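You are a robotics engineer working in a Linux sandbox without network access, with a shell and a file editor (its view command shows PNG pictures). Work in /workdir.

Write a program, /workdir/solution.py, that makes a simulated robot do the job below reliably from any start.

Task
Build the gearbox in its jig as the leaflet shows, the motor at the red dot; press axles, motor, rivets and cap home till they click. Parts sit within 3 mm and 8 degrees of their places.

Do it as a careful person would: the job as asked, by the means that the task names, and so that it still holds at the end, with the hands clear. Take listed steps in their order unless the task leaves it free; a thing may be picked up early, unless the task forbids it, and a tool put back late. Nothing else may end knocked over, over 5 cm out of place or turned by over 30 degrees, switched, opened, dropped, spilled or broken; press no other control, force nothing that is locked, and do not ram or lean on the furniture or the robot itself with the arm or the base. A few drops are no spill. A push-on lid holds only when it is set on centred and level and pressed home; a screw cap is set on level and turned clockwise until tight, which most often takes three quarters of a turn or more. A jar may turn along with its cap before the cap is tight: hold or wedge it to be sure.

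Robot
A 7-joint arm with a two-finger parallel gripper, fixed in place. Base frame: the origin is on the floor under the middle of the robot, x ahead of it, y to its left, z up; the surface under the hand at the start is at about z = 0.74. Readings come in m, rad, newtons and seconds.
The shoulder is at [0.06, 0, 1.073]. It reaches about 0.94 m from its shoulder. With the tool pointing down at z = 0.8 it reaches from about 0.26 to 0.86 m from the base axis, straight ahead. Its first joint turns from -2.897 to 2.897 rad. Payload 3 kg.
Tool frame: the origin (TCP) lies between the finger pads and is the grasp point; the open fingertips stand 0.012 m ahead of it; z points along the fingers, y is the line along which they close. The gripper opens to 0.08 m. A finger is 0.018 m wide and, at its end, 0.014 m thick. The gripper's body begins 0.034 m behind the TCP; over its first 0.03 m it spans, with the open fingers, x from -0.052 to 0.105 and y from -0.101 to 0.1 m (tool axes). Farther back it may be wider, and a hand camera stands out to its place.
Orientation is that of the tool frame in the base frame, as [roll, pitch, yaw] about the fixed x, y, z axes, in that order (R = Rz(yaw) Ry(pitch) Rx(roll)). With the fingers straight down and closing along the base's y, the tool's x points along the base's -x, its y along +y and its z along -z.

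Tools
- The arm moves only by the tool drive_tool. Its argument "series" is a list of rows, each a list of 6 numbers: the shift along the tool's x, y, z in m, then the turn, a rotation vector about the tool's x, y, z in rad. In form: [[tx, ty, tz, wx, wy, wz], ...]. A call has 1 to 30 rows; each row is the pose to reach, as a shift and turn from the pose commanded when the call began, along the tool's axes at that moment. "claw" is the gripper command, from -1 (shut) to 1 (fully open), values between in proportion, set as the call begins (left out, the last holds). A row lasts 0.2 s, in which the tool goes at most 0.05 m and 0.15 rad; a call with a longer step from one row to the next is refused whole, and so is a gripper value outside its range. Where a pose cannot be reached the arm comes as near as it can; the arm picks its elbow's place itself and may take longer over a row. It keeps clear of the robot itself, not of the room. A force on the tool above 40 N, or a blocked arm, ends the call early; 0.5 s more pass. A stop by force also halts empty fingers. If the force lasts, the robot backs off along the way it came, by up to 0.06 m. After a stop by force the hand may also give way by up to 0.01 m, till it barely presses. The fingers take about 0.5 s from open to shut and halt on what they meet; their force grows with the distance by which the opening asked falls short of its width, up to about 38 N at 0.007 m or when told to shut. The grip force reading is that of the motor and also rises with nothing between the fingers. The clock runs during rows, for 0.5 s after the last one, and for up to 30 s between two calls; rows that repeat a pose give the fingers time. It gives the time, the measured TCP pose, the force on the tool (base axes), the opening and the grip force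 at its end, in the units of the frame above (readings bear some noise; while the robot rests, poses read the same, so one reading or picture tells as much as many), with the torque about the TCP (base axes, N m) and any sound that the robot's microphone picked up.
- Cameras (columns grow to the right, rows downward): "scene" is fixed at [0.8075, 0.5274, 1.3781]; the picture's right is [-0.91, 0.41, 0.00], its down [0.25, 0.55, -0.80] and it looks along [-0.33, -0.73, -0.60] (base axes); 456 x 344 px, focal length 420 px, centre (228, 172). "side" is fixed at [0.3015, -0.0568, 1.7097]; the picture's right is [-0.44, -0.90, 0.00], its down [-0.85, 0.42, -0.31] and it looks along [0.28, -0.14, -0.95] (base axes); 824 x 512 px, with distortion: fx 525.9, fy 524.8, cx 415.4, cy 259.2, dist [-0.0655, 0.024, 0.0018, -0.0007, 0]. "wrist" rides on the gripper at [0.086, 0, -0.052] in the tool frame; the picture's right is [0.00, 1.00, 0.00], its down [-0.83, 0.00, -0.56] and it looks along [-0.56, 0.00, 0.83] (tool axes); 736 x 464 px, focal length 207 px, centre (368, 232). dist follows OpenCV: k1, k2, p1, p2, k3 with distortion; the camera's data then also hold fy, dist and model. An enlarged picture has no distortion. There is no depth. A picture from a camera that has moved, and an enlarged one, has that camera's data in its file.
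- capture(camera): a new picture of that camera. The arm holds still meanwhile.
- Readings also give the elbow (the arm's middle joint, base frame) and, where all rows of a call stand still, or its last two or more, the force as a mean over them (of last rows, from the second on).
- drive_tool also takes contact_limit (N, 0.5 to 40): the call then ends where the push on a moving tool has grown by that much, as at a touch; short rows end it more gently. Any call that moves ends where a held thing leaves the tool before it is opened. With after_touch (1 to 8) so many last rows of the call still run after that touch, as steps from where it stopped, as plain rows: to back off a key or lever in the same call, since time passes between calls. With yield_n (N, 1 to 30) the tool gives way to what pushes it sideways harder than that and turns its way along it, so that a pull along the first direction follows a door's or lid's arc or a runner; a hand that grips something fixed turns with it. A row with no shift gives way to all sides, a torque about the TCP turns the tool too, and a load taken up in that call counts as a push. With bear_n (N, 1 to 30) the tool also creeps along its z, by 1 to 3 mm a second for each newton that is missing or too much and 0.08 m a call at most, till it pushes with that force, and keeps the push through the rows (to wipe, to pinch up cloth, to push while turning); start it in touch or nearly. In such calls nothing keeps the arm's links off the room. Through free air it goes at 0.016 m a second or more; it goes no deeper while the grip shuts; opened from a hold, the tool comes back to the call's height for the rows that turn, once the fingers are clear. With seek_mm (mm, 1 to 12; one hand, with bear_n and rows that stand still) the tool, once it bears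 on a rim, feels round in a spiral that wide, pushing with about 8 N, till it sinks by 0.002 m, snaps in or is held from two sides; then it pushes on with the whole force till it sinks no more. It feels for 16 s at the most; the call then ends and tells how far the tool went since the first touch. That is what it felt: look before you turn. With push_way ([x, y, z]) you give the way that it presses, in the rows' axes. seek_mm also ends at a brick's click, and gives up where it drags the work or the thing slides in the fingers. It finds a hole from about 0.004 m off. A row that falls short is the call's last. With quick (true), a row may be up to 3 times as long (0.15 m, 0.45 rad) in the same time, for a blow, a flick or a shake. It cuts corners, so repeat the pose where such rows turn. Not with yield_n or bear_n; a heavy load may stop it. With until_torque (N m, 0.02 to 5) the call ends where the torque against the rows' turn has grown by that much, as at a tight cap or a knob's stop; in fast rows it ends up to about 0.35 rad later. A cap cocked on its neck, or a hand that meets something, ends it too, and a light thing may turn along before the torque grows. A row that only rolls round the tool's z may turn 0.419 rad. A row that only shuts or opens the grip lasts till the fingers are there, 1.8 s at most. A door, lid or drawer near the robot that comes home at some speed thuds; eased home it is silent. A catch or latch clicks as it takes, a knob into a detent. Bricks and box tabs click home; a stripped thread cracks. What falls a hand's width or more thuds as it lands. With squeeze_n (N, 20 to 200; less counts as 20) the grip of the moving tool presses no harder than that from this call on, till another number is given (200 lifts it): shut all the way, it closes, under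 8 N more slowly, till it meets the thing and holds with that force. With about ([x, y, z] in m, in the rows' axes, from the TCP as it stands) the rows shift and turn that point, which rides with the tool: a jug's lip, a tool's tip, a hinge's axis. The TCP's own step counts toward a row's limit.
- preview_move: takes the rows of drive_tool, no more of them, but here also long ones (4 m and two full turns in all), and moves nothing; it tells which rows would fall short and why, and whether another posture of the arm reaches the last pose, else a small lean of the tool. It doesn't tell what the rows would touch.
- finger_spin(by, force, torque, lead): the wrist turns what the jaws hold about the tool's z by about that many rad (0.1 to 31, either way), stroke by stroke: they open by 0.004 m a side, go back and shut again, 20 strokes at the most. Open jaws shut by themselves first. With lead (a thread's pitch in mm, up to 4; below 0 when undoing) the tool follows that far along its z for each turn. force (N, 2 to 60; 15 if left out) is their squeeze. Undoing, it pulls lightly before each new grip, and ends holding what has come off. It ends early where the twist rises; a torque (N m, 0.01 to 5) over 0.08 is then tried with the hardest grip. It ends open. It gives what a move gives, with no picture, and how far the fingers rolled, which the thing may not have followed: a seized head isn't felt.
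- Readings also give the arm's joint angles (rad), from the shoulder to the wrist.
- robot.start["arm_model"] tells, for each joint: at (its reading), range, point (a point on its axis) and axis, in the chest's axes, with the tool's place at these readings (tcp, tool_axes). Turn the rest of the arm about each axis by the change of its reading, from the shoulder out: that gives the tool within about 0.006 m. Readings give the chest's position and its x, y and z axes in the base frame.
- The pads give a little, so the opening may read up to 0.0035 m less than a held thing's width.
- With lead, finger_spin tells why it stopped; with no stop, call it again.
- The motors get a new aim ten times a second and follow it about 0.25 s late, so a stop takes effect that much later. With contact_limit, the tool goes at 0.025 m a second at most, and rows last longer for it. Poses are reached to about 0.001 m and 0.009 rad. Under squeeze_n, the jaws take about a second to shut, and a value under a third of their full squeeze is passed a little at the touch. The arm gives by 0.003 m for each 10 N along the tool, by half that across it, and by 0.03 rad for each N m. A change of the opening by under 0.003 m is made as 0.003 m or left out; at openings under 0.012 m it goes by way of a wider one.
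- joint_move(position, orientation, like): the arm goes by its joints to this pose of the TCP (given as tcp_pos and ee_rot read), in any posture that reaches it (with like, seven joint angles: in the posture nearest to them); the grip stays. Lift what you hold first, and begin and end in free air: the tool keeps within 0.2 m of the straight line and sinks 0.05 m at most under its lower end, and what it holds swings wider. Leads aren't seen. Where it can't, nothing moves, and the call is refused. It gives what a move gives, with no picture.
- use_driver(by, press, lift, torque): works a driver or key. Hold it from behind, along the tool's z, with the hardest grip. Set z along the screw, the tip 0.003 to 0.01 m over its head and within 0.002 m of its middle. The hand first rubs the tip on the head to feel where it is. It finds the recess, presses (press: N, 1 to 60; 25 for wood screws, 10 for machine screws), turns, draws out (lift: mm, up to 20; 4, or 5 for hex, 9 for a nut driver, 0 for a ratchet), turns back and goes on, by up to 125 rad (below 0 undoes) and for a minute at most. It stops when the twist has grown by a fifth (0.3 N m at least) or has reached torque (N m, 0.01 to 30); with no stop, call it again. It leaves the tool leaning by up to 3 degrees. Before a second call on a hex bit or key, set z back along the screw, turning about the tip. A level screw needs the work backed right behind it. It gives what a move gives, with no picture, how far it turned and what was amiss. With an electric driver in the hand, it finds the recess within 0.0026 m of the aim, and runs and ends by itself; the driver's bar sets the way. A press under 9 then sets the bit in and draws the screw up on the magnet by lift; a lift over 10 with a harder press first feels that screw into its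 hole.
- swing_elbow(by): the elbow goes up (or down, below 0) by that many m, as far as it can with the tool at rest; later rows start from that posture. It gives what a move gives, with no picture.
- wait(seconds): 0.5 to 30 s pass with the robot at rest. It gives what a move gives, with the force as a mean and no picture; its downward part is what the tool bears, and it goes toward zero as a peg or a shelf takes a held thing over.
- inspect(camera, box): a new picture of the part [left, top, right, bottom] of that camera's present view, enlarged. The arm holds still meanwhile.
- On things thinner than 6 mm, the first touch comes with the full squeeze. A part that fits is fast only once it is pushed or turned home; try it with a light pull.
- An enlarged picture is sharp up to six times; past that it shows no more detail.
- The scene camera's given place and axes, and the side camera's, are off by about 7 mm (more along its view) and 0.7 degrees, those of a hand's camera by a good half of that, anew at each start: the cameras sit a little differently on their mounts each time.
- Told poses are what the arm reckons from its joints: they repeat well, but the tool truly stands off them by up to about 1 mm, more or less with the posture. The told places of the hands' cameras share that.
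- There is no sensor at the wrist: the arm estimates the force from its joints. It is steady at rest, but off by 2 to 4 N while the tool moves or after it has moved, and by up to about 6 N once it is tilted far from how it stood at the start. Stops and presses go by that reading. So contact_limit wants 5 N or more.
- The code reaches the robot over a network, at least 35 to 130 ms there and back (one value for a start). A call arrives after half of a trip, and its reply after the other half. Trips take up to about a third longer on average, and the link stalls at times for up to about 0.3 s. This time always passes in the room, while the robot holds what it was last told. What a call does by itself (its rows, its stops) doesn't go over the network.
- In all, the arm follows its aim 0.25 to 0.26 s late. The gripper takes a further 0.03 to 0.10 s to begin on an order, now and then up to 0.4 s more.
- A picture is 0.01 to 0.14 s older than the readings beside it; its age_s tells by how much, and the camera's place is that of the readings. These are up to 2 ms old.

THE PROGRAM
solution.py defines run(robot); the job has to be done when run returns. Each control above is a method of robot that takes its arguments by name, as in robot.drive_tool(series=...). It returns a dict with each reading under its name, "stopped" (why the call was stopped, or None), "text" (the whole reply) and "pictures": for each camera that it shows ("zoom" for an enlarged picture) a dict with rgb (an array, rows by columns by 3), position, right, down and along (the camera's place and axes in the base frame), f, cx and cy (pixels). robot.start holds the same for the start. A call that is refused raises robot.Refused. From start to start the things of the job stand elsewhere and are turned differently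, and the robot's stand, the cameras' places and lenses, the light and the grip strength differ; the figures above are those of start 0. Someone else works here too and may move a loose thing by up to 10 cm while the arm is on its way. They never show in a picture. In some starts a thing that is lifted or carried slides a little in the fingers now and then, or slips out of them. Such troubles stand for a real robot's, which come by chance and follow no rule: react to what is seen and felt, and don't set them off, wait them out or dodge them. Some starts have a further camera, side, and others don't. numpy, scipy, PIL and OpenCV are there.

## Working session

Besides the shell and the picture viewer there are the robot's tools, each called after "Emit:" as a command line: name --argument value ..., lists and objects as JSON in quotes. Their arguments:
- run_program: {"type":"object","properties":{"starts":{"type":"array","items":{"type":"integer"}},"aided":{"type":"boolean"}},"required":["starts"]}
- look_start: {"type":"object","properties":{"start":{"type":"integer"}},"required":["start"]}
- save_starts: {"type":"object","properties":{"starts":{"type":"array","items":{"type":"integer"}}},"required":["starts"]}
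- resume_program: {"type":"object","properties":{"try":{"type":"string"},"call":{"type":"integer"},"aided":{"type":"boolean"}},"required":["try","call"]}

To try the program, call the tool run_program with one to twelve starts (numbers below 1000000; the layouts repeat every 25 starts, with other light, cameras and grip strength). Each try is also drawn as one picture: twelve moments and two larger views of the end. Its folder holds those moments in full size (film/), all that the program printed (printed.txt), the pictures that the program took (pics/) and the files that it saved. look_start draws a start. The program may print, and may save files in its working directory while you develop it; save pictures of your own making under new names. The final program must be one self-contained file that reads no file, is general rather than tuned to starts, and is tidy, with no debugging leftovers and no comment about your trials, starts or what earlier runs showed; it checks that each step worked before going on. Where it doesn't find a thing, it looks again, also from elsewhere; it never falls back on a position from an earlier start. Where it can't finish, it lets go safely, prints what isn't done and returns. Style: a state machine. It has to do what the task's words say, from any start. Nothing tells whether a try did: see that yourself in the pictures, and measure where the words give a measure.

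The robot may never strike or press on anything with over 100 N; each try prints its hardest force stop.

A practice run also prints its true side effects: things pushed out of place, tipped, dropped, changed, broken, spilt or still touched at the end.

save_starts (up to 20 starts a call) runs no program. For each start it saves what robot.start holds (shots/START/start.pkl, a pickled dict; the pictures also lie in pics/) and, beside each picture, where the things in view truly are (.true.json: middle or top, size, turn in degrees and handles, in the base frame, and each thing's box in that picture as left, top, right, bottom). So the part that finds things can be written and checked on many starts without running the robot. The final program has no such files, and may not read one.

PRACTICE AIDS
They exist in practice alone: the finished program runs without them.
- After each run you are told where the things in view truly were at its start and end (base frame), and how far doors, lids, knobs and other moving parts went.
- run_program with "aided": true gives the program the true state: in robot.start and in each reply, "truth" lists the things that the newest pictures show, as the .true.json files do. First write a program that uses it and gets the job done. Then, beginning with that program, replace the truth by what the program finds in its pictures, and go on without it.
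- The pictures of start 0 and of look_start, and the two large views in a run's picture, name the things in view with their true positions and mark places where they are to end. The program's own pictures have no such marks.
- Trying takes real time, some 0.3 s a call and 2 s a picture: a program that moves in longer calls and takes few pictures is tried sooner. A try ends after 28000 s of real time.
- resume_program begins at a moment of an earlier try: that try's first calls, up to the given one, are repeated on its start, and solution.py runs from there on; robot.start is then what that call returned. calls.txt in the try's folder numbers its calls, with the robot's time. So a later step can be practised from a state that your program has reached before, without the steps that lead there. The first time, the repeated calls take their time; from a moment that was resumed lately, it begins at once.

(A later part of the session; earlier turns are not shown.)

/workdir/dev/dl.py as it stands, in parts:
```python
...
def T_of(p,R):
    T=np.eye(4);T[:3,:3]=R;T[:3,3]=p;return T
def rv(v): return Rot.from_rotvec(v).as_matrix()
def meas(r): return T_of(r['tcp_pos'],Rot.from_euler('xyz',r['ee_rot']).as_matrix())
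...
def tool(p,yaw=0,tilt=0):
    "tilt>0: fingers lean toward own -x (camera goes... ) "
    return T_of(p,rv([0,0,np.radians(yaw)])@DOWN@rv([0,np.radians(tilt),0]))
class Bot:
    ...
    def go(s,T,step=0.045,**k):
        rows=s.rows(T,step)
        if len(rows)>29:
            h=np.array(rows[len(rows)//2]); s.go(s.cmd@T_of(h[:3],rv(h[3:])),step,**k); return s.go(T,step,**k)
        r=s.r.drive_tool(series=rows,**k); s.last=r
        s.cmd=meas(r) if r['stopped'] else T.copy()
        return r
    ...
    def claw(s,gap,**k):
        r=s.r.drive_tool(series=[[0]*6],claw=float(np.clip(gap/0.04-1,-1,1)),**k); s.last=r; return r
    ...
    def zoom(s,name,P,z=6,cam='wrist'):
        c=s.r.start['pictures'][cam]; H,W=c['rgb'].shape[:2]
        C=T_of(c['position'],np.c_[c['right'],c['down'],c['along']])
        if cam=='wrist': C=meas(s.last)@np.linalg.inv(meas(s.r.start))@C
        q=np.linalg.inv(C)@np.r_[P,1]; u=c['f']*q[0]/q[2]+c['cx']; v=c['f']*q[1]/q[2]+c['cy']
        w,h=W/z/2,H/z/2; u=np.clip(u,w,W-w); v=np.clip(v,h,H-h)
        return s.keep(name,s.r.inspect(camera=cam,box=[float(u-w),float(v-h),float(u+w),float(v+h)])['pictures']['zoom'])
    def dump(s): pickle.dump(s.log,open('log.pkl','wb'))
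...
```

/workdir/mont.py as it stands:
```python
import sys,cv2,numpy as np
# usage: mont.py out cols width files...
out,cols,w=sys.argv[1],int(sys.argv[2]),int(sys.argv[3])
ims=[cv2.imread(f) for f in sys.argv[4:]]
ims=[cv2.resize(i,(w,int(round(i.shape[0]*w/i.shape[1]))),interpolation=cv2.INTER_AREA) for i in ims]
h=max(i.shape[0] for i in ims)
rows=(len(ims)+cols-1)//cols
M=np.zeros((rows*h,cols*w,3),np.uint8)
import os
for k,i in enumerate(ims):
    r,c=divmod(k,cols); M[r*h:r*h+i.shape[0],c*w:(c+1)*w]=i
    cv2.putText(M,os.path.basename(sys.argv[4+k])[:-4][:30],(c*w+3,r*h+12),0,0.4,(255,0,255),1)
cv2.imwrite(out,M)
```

View /workdir/m.png

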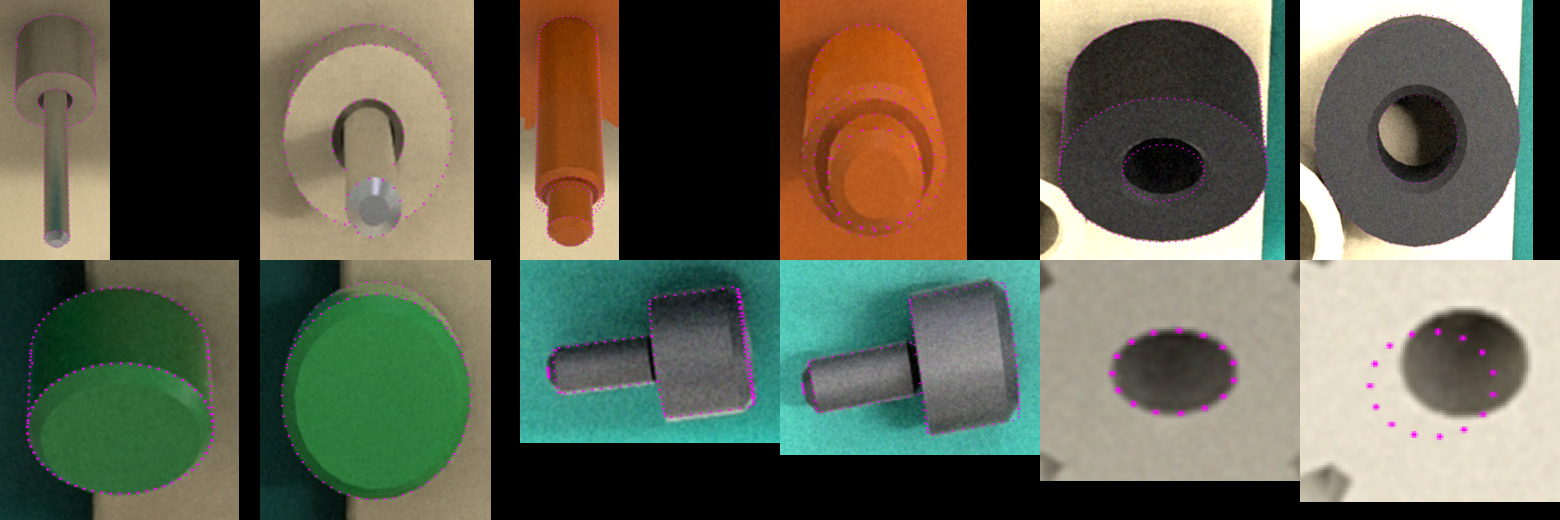

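View /workdir/m2.png

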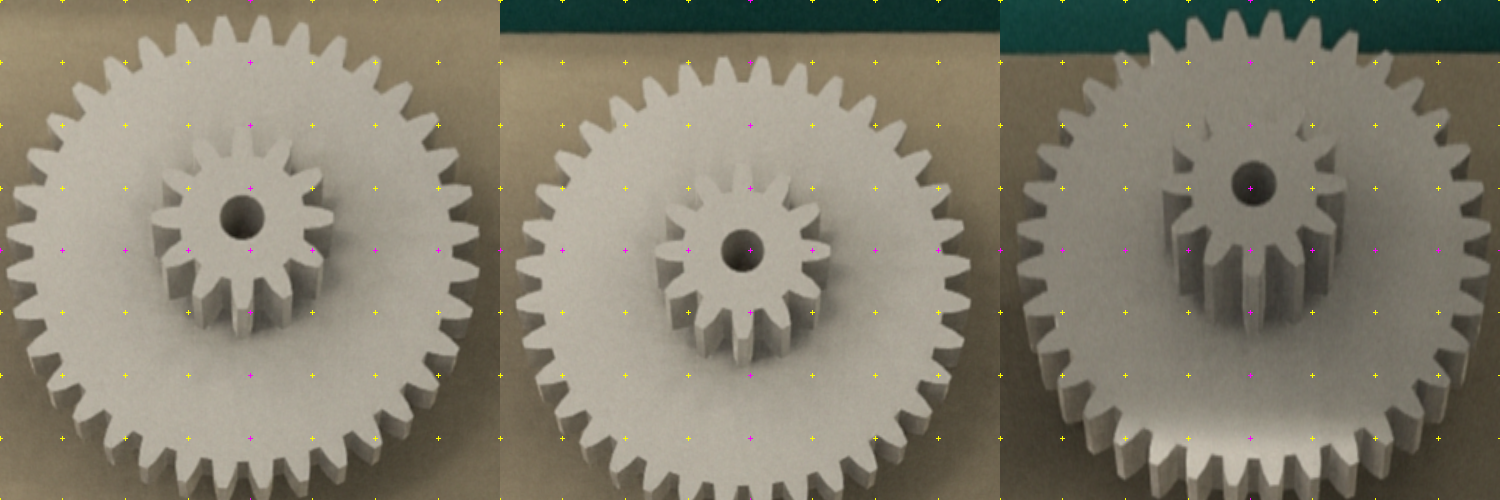

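```bash
cd /workdir
cat > dev/x1.py <<'E'
import sys; sys.path.insert(0,'/workdir/dev')
from dl import *
def fp(x,y,z,yaw): return T_of(np.array([x,y,z])/1000,rv([0,0,np.radians(yaw)]))
def at(T,x,y,z): return (T@np.array([x/1000,y/1000,z/1000,1]))[:3]
CASE=fp(497.74,-107,740,71.02); JIG=fp(620.55,47.85,748,-89.72); BOARD=fp(706.8,-229.7,740,-88.79)
UP=np.array([0,0,1.])
class X(Bot):
    def say(s,tag,r,ref=None):
        p=np.array(r['tcp_pos'])-(0 if ref is None else ref)
        ex={k:r[k] for k in r if k not in('text','pictures','elbow','chest position','chest axes',"joints allow a turn about the tool's z of",'truth','time','tcp_pos','ee_rot','force','ft_torque','finger_gap','finger_force','joint angles','stopped','mean force')}
        print(tag,np.round(p*1000,1),'F',r['force'],'gap',r['finger_gap'],r['finger_force'],r['stopped'] or '',ex or '')
    def mv(s,p,yaw,tilt=0,step=0.045,**k):
        T=tool(p,yaw,tilt)
        if hasattr(s,'yaw') and abs(s.yaw-yaw)>100:
            m=tool((s.cmd[:3,3]+T[:3,3])/2,(s.yaw+yaw)/2); s.go(m)
        s.yaw=yaw
        r=s.go(T,step,**k)
        if not r['stopped'] and 'contact_limit' not in k:
            E=meas(r)[:3,3]-s.cmd[:3,3]; s.cmd[:3,3]+=0.3*E
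            s.cmd[:3,:3]=rv(0.5*Rot.from_matrix(meas(r)[:3,:3]@s.cmd[:3,:3].T).as_rotvec())@s.cmd[:3,:3]
        return r
    def pick(s,p,yaw,op,tilt=0,sq=None,lift=0.06):
        p=np.array(p); s.mv([p[0],p[1],0.85],yaw,tilt,claw=op/0.04-1); s.mv(p+UP*0.02,yaw,tilt); s.mv(p+UP*0.005,yaw,tilt)
        s.say(' at',s.mv(p,yaw,tilt,contact_limit=8),p); off=meas(s.last)[:3,3]-p
        s.say(' grip',s.claw(0,**({'squeeze_n':sq} if sq else {})),p)
        s.mv(p+UP*0.015,yaw,tilt,step=0.005); s.say(' up',s.mv([p[0],p[1],0.85],yaw,tilt),p); return off
    def over(s,p,yaw,h,tilt=0):
        s.mv([p[0],p[1],0.86],yaw,tilt); s.mv(p+UP*(h+0.01),yaw,tilt); s.mv(p+UP*(h+0.004),yaw,tilt);s.mv(p+UP*(h+0.002),yaw,tilt)
    def leave(s,op):
        s.claw(op); T=meas(s.last); s.cmd=T.copy(); T[2,3]=0.85; s.go(T)
E
cat > solution.py <<'E'
import sys; sys.path.insert(0,'/workdir/dev')
from x1 import *
def run(robot):
    b=X(robot); b.yaw=0
    b.pick([.619,-.008,.765],0,0.03)
    p=np.array([.52,.06,.757]); b.over(p,0,0); b.say('sleeve',b.mv(p-UP*.003,0,contact_limit=6),p); b.leave(0.03)
    off=b.pick(at(CASE,0,0,14.5),71.02,0.075); b.zoom('case_held',meas(b.last)[:3,3],1.5)
    p=at(JIG,0,0,14.5); b.over(p,-89.72,6); 
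def run(robot):
    b=X(robot); b.yaw=0
    b.pick([.619,-.008,.765],0,0.03)
    p=np.array([.52,.06,.757]); b.over(p,0,0); b.say('sleeve',b.mv(p-UP*.003,0,contact_limit=6),p); b.leave(0.03)
    off=b.pick(at(CASE,0,0,14.5),71.02,0.075); b.zoom('case_held',meas(b.last)[:3,3],1.5)
    p=at(JIG,0,0,14.5); b.over(p,-89.72,0.006); b.say('case',b.mv(p-UP*.004,-89.72,contact_limit=10),p); b.leave(0.075)
    for i,e in enumerate([0,0.0007,0.0014,0.0025]):
        off=b.pick(at(BOARD,-126+36*i,-58,38+3),1.2,0.02); 
        if i==0: b.zoom('axle_held',meas(b.last)[:3,3]-UP*0.01,5)
        p=at(JIG,-30+24*i,0,4+32+3); q=p+[e+off[0],0,0]
        b.over(q,0.3,0.006+0.004*i)
        b.say(f'axle{i} touch',b.mv(q-UP*.004,0.3,contact_limit=8),p)
        if i==1: b.zoom('axle_touch',at(JIG,-6,0,20),5)
        if i<2: b.say(f'axle{i} press',b.mv(q-UP*.01,0.3,contact_limit=30),p)
        else:
            r=robot.drive_tool(series=[[0]*6]*3,bear_n=25,seek_mm=3); b.last=r; b.cmd=meas(r); b.say(f'axle{i} seek',r,p)
        b.leave(0.02)
    b.zoom('axles',at(JIG,0,0,20),2.5)
    for i,e in enumerate([0,0.0007,0.0014]):
        off=b.pick(at(BOARD,-125+50*i,55,14+3.7+12),1.2,0.03)
        if i==0: b.zoom('gear_held',meas(b.last)[:3,3]-UP*0.01,4)
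        p=at(JIG,-30+24*i,0,10+4*i+3.7+12); q=p+[e+off[0],0,0]
        b.over(q,0.3,0.026-0.004*i)
        r=b.mv(q-UP*.003,0.3,contact_limit=8); b.say(f'gear{i} touch',r,p)
        if r['tcp_pos'][2]>p[2]+0.003:
            r=robot.drive_tool(series=[[0]*6]*3,bear_n=10,seek_mm=3); b.last=r; b.cmd=meas(r); b.say(f'gear{i} seek',r,p)
        b.leave(0.03)
    b.zoom('gears',at(JIG,0,0,20),2.5)
    b.dump()
E
```

```text
(no output)
```

Emit:
run_program --starts '[0]'

```text
start 0: the program ran to its end; ended at 165 s after 137 calls; force stops 4, the hardest at 52 N; side effects: none; picture: runs/012_start0/film.png
truly, at the start (base frame, m): grey gear case middle [0.498, -0.107, 0.757], turned 71.0 degrees; white gear middle [0.76, -0.104, 0.758], turned -89.0 degrees; white gear middle [0.761, -0.154, 0.758], turned -89.0 degrees; white gear middle [0.762, -0.204, 0.758], turned -89.0 degrees; orange output gear middle [0.688, -0.258, 0.762], turned -163.0 degrees; long red sleeve middle [0.619, -0.008, 0.756], turned -57.0 degrees; middle yellow sleeve middle [0.729, -0.353, 0.752], turned -143.0 degrees; short blue sleeve middle [0.755, -0.36, 0.75], turned -95.0 degrees; blue top plate middle [0.569, -0.345, 0.75], turned -91.0 degrees; black feed roller middle [0.693, -0.087, 0.752], turned -121.0 degrees; small motor middle [0.643, -0.067, 0.751], turned 91.0 degrees; black push rivet middle [0.493, -0.217, 0.745], turned -80.0 degrees; black push rivet middle [0.812, -0.291, 0.745], turned -42.0 degrees; black push rivet middle [0.586, -0.424, 0.745], turned -89.0 degrees; black push rivet middle [0.407, -0.381, 0.745], turned -155.0 degrees; green shaft cap middle [0.643, -0.383, 0.75], turned -6.0 degrees
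truly, at the end (base frame, m): grey gear case middle [0.802, -0.174, 0.763], turned -86.0 degrees; white gear middle [0.627, 0.053, 0.752], turned -90.0 degrees; white gear middle [0.764, -0.153, 0.761], turned -88.0 degrees; white gear middle [0.763, -0.204, 0.76], turned -90.0 degrees; orange output gear middle [0.688, -0.257, 0.762], turned -163.0 degrees; long red sleeve middle [0.521, 0.06, 0.748], turned -57.0 degrees; middle yellow sleeve middle [0.729, -0.352, 0.752], turned -143.0 degrees; short blue sleeve middle [0.755, -0.36, 0.75], turned -95.0 degrees; blue top plate middle [0.569, -0.345, 0.75], turned -91.0 degrees; black feed roller middle [0.692, -0.087, 0.752], turned -121.0 degrees; steel axle middle [0.803, -0.144, 0.768], turned -151.0 degrees; steel axle middle [0.803, -0.168, 0.767], turned -70.0 degrees; steel axle middle [0.804, -0.192, 0.767], turned -86.0 degrees; steel axle middle [0.806, -0.216, 0.767], turned -85.0 degrees; small motor middle [0.642, -0.066, 0.751], turned 91.0 degrees; black push rivet middle [0.493, -0.217, 0.745], turned -80.0 degrees
2.4] gap 0.0017 38.2 stopped in row 3: it sank and bears again, or is held from two sides; the commanded pose is now the measured one {'the tool went since the first touch': [-0.0025, -0.0005, -0.0187], 'heard': 'snap', 'stops so far': '1, the hardest at 40 N', 'stopped in row 3': 'it sank and bears again, or is held from two sides; the commanded pose is now the measured one'}
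 at [ 0.3 -0.   0.1] F [1.3, 0.8, 4.0] gap 0.0299 0.1  {'stops so far': '1, the hardest at 40 N'}
 grip [ 0.5 -0.5  0.6] F [0.6, 0.1, 4.6] gap 0.0095 37.9  {'stops so far': '1, the hardest at 40 N'}
 up [-0.1 -0.1 80. ] F [-0.4, 0.2, 0.5] gap 0.0095 38.4  {'stops so far': '1, the hardest at 40 N'}
gear0 touch [-0.4 -0.2  0.8] F [-0.1, 0.4, 1.7] gap 0.0092 38.4 stopped in row 1: the force on the tool changed by as much as was asked; the commanded pose now lies on the row's line, as far along as the tool got {'stops so far': '1, the hardest at 40 N', 'stopped in row 1': "the force on the tool changed by as much as was asked; the commanded pose now lies on the row's line, as far along as the tool got"}
 at [ 7.5 -1.5 21.3] F [-0.1, 0.9, 5.0] gap 0.0265 0.0 stopped in row 1: the force on the tool passed its limit at 48 N (the readings are from after the stop); the commanded pose is now the measured one {'stops so far': '2, the hardest at 48 N', 'stopped in row 1': 'the force on the tool passed its limit at 48 N (the readings are from after the stop); the commanded pose is now the measured one'}
 grip [ 7.2 -0.6 20.4] F [-0.7, 0.2, 4.6] gap 0.0095 38.1  {'stops so far': '2, the hardest at 48 N'}
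 up [-1.3  1.8 75.8] F [-0.9, 0.1, 0.5] gap 0.0095 38.2  {'stops so far': '2, the hardest at 48 N'}
gear1 touch [ 8.3  0.2 -3.4] F [-0.3, -0.7, -0.1] gap 0.0095 38.1  {'stops so far': '2, the hardest at 48 N'}
 at [ 8.6 -0.4 41.7] F [-0.1, 0.5, 5.3] gap 0.0303 0.1 stopped in row 1: the force on the tool changed by as much as was asked; the commanded pose now lies on the row's line, as far along as the tool got {'stops so far': '3, the hardest at 52 N', 'stopped in row 1': "the force on the tool changed by as much as was asked; the commanded pose now lies on the row's line, as far along as the tool got"}
 grip [ 6.7 -0.3 41.6] F [0.0, -0.6, 5.7] gap 0.0 26.6  {'stops so far': '3, the hardest at 52 N'}
 up [ 0.4  0.8 82.1] F [-0.6, 1.0, 1.0] gap 0.0 0.0  {'stops so far': '4, the hardest at 52 N'}
gear2 touch [ 9.7 -0.2 -2.7] F [-1.0, 0.6, 1.6] gap 0.0 0.1  {'stops so far': '4, the hardest at 52 N'}
```

```bash
cd /workdir; d=$(ls -d runs/*|tail -1); head -c 2200 $d/printed.txt; python3 mont.py m.png 3 540 $d/{case_held,axle_held,axle_touch,axles,gear_held,gears}.png
```

```text
 at [-0.4 -0.5 -0.1] F [-0.5, -0.1, 1.0] gap 0.0303 0.2  
 grip [-0.4 -0.6 -0.1] F [-0.5, 0.0, 0.8] gap 0.0088 37.8  
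 up [-0.4  0.4 85.4] F [0.1, -0.2, 1.0] gap 0.0088 37.9  
sleeve [ 0.3  0.2 -0.4] F [-1.6, 0.0, 2.9] gap 0.0088 38.0 stopped in row 1: the force on the tool passed its limit at 40 N (the readings are from after the stop); the commanded pose is now the measured one {'stops so far': '1, the hardest at 40 N', 'stopped in row 1': 'the force on the tool passed its limit at 40 N (the readings are from after the stop); the commanded pose is now the measured one'}
 at [-0.1 -0.1 -0.6] F [-0.9, 0.3, 2.2] gap 0.0755 0.1  {'stops so far': '1, the hardest at 40 N'}
 grip [-0.  -0.1 -0.6] F [-1.3, -0.3, 2.1] gap 0.0534 37.3  {'stops so far': '1, the hardest at 40 N'}
 up [-0.8  0.2 94.9] F [-1.3, 0.5, 0.4] gap 0.0534 37.8  {'stops so far': '1, the hardest at 40 N'}
case [-0.1 -0.8 -0.4] F [-1.1, 1.5, 1.9] gap 0.0534 37.3 stopped in row 1: the force on the tool changed by as much as was asked; the commanded pose now lies on the row's line, as far along as the tool got {'stops so far': '1, the hardest at 40 N', 'stopped in row 1': "the force on the tool changed by as much as was asked; the commanded pose now lies on the row's line, as far along as the tool got"}
 at [ 0.1 -0.3 -0.2] F [0.3, -0.6, -0.1] gap 0.0204 0.0  {'stops so far': '1, the hardest at 40 N'}
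 grip [ 0.1 -0.1 -0.1] F [0.4, -0.2, 0.1] gap 0.0017 38.0  {'stops so far': '1, the hardest at 40 N'}
 up [ 0.1  0.3 68.3] F [-0.9, 1.2, 0.2] gap 0.0017 37.6  {'stops so far': '1, the hardest at 40 N'}
axle0 touch [0.1 0.1 4.3] F [-0.2, -0.5, 1.8] gap 0.0017 37.8 stopped in row 1: the force on the tool changed by as much as was asked; the commanded pose now lies on the row's line, as far along as the tool got {'stops so far': '1, the hardest at 40 N', 'stopped in row 1': "the force on the tool changed by as much as was asked; the commanded pose now lies on the row's line, as far along as the tool got"}
axle0 press [ 1.6  0.1 -1.4] F [-0.5, -2.2, 17.9] gap 0.0017 37.8  {'stops so far': '1, the hardest at 40 N'}
 at [-0.3  0.  -2.7] F [-0.6, -0.2, 1.6] gap 0.0197 0.1  {'stops so far': '1, the hardest at 40 
```

View /workdir/m.png

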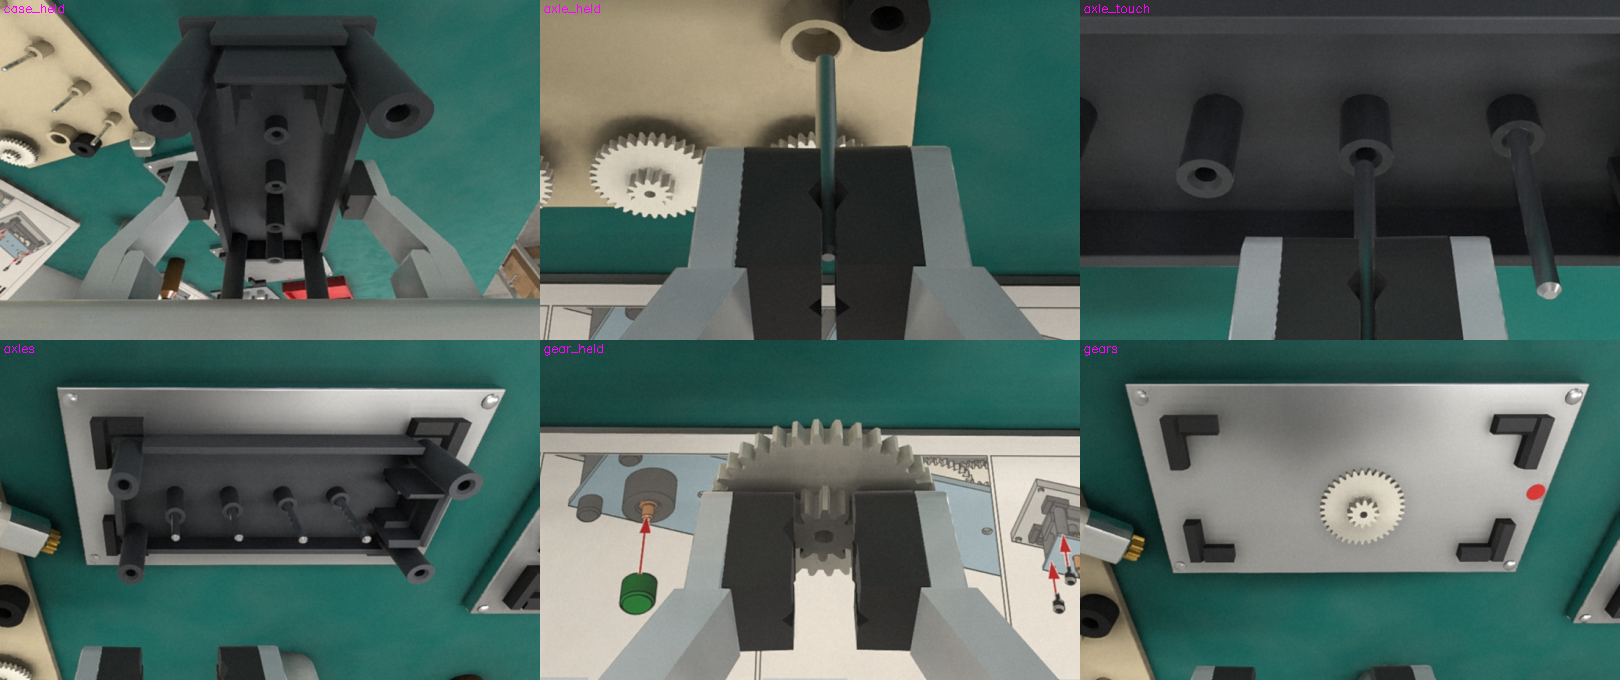

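```bash
cd /workdir; d=$(ls -d runs/*|tail -1); grep axle $d/printed.txt | sed -E "s/'stops so far': '[^']*',? ?//; s/'stopped in row [0-9]': .*//; s/the commanded pose[^{]*//" | cut -c1-260; grep -A3 'axle0 press' $d/printed.txt | cut -c1-90; python3 - <<'E'
p='/workdir/dev/x1.py'; s=open(p).read()
s=s.replace("print(tag,np.round(p*1000,1),'F',r['force'],'gap',r['finger_gap'],r['finger_force'],r['stopped'] or '',ex or '')","ex={k:v for k,v in ex.items() if not k.startswith('stop')}\n        print(tag,np.round(p*1000,1),'F',r['force'],'gap',r['finger_gap'],r['finger_force'],(r['stopped'] or '')[18:70],ex or '')")
open(p,'w').write(s)
E
sed -n 1,200p $d/calls.txt | awk '{printf "%s:%s ",$1,$4} END {print ""}' | sed 's/drive_tool/d/g'
```

```text
axle0 touch [0.1 0.1 4.3] F [-0.2, -0.5, 1.8] gap 0.0017 37.8 stopped in row 1: the force on the tool changed by as much as was asked; {
axle0 press [ 1.6  0.1 -1.4] F [-0.5, -2.2, 17.9] gap 0.0017 37.8  {}
axle1 touch [ 0.5 -0.1  6.2] F [-0.2, -0.2, 0.1] gap 0.002 38.4 stopped in row 1: the force on the tool changed by as much as was asked; {
axle1 press [ 1.9  0.2 -1.5] F [-5.7, 1.2, 16.7] gap 0.002 38.5  {}
axle2 touch [ 1.4 -0.2 11.1] F [-1.8, 0.7, 4.3] gap 0.002 37.7 stopped in row 1: the force on the tool changed by as much as was asked; {
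axle2 seek [ 0.4 -0.7 -3.3] F [-0.6, 1.2, 2.4] gap 0.002 38.4 stopped in row 3: it sank and bears again, or is held from two sides; {'the tool went since the first touch': [-0.0012, -0.0006, -0.0143], 'heard': 'snap', 
axle3 touch [ 2.3  0.2 17.6] F [-0.2, 0.7, 1.6] gap 0.0017 37.8 stopped in row 1: the force on the tool changed by as much as was asked; {
axle3 seek [ 0.1 -0.4 -1.1] F [-0.8, 0.9, 2.4] gap 0.0017 38.2 stopped in row 3: it sank and bears again, or is held from two sides; {'the tool went since the first touch': [-0.0025, -0.0005, -0.0187], 'heard': 'snap', 
axle0 press [ 1.6  0.1 -1.4] F [-0.5, -2.2, 17.9] gap 0.0017 37.8  {'stops so far': '1, th
 at [-0.3  0.  -2.7] F [-0.6, -0.2, 1.6] gap 0.0197 0.1  {'stops so far': '1, the hardest 
 grip [-0.4 -0.2 -3.2] F [-0.8, 0.1, 1.2] gap 0.002 37.8  {'stops so far': '1, the hardest
 up [-0.5 -0.2 66.7] F [0.0, -0.1, 0.1] gap 0.002 37.8  {'stops so far': '1, the hardest a
1:d 2:d 3:d 4:d 5:d 6:d 7:d 8:d 9:d 10:d 11:d 12:d 13:d 14:d 15:d 16:d 17:d 18:d 19:d 20:d 21:d 22:inspect 23:d 24:d 25:d 26:d 27:d 28:d 29:d 30:d 31:d 32:d 33:d 34:d 35:d 36:d 37:d 38:inspect 39:d 40:d 41:d 42:d 43:d 44:d 45:d 46:d 47:d 48:d 49:d 50:d 51:d 52:d 53:d 54:d 55:d 56:d 57:d 58:d 59:inspect 60:d 61:d 62:d 63:d 64:d 65:d 66:d 67:d 68:d 69:d 70:d 71:d 72:d 73:d 74:d 75:d 76:d 77:d 78:d 79:d 80:d 81:d 82:d 83:d 84:d 85:d 86:d 87:d 88:d 89:d 90:d 91:d 92:d 93:inspect 94:d 95:d 96:d 97:d 98:d 99:d 100:d 101:inspect 102:d 103:d 104:d 105:d 106:d 107:d 108:d 109:d 110:d 111:d 112:d 113:d 114:d 115:d 116:d 117:d 118:d 119:d 120:d 121:d 122:d 123:d 124:d 125:d 126:d 127:d 128:d 129:d 130:d 131:d 132:d 133:d 134:d 135:d 136:d 137:inspect 
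```

```bash
cd /workdir
for s in $(seq 0 24); do cp shots/$s/pics/000_scene.png /tmp/c$s.png; cp shots/$s/pics/000_wrist.png /tmp/w$s.png; done; python3 mont.py m.png 5 320 /tmp/c{0..24}.png;  python3 mont.py m2.png 5 320 /tmp/w{0..24}.png
```

```text
(no output)
```

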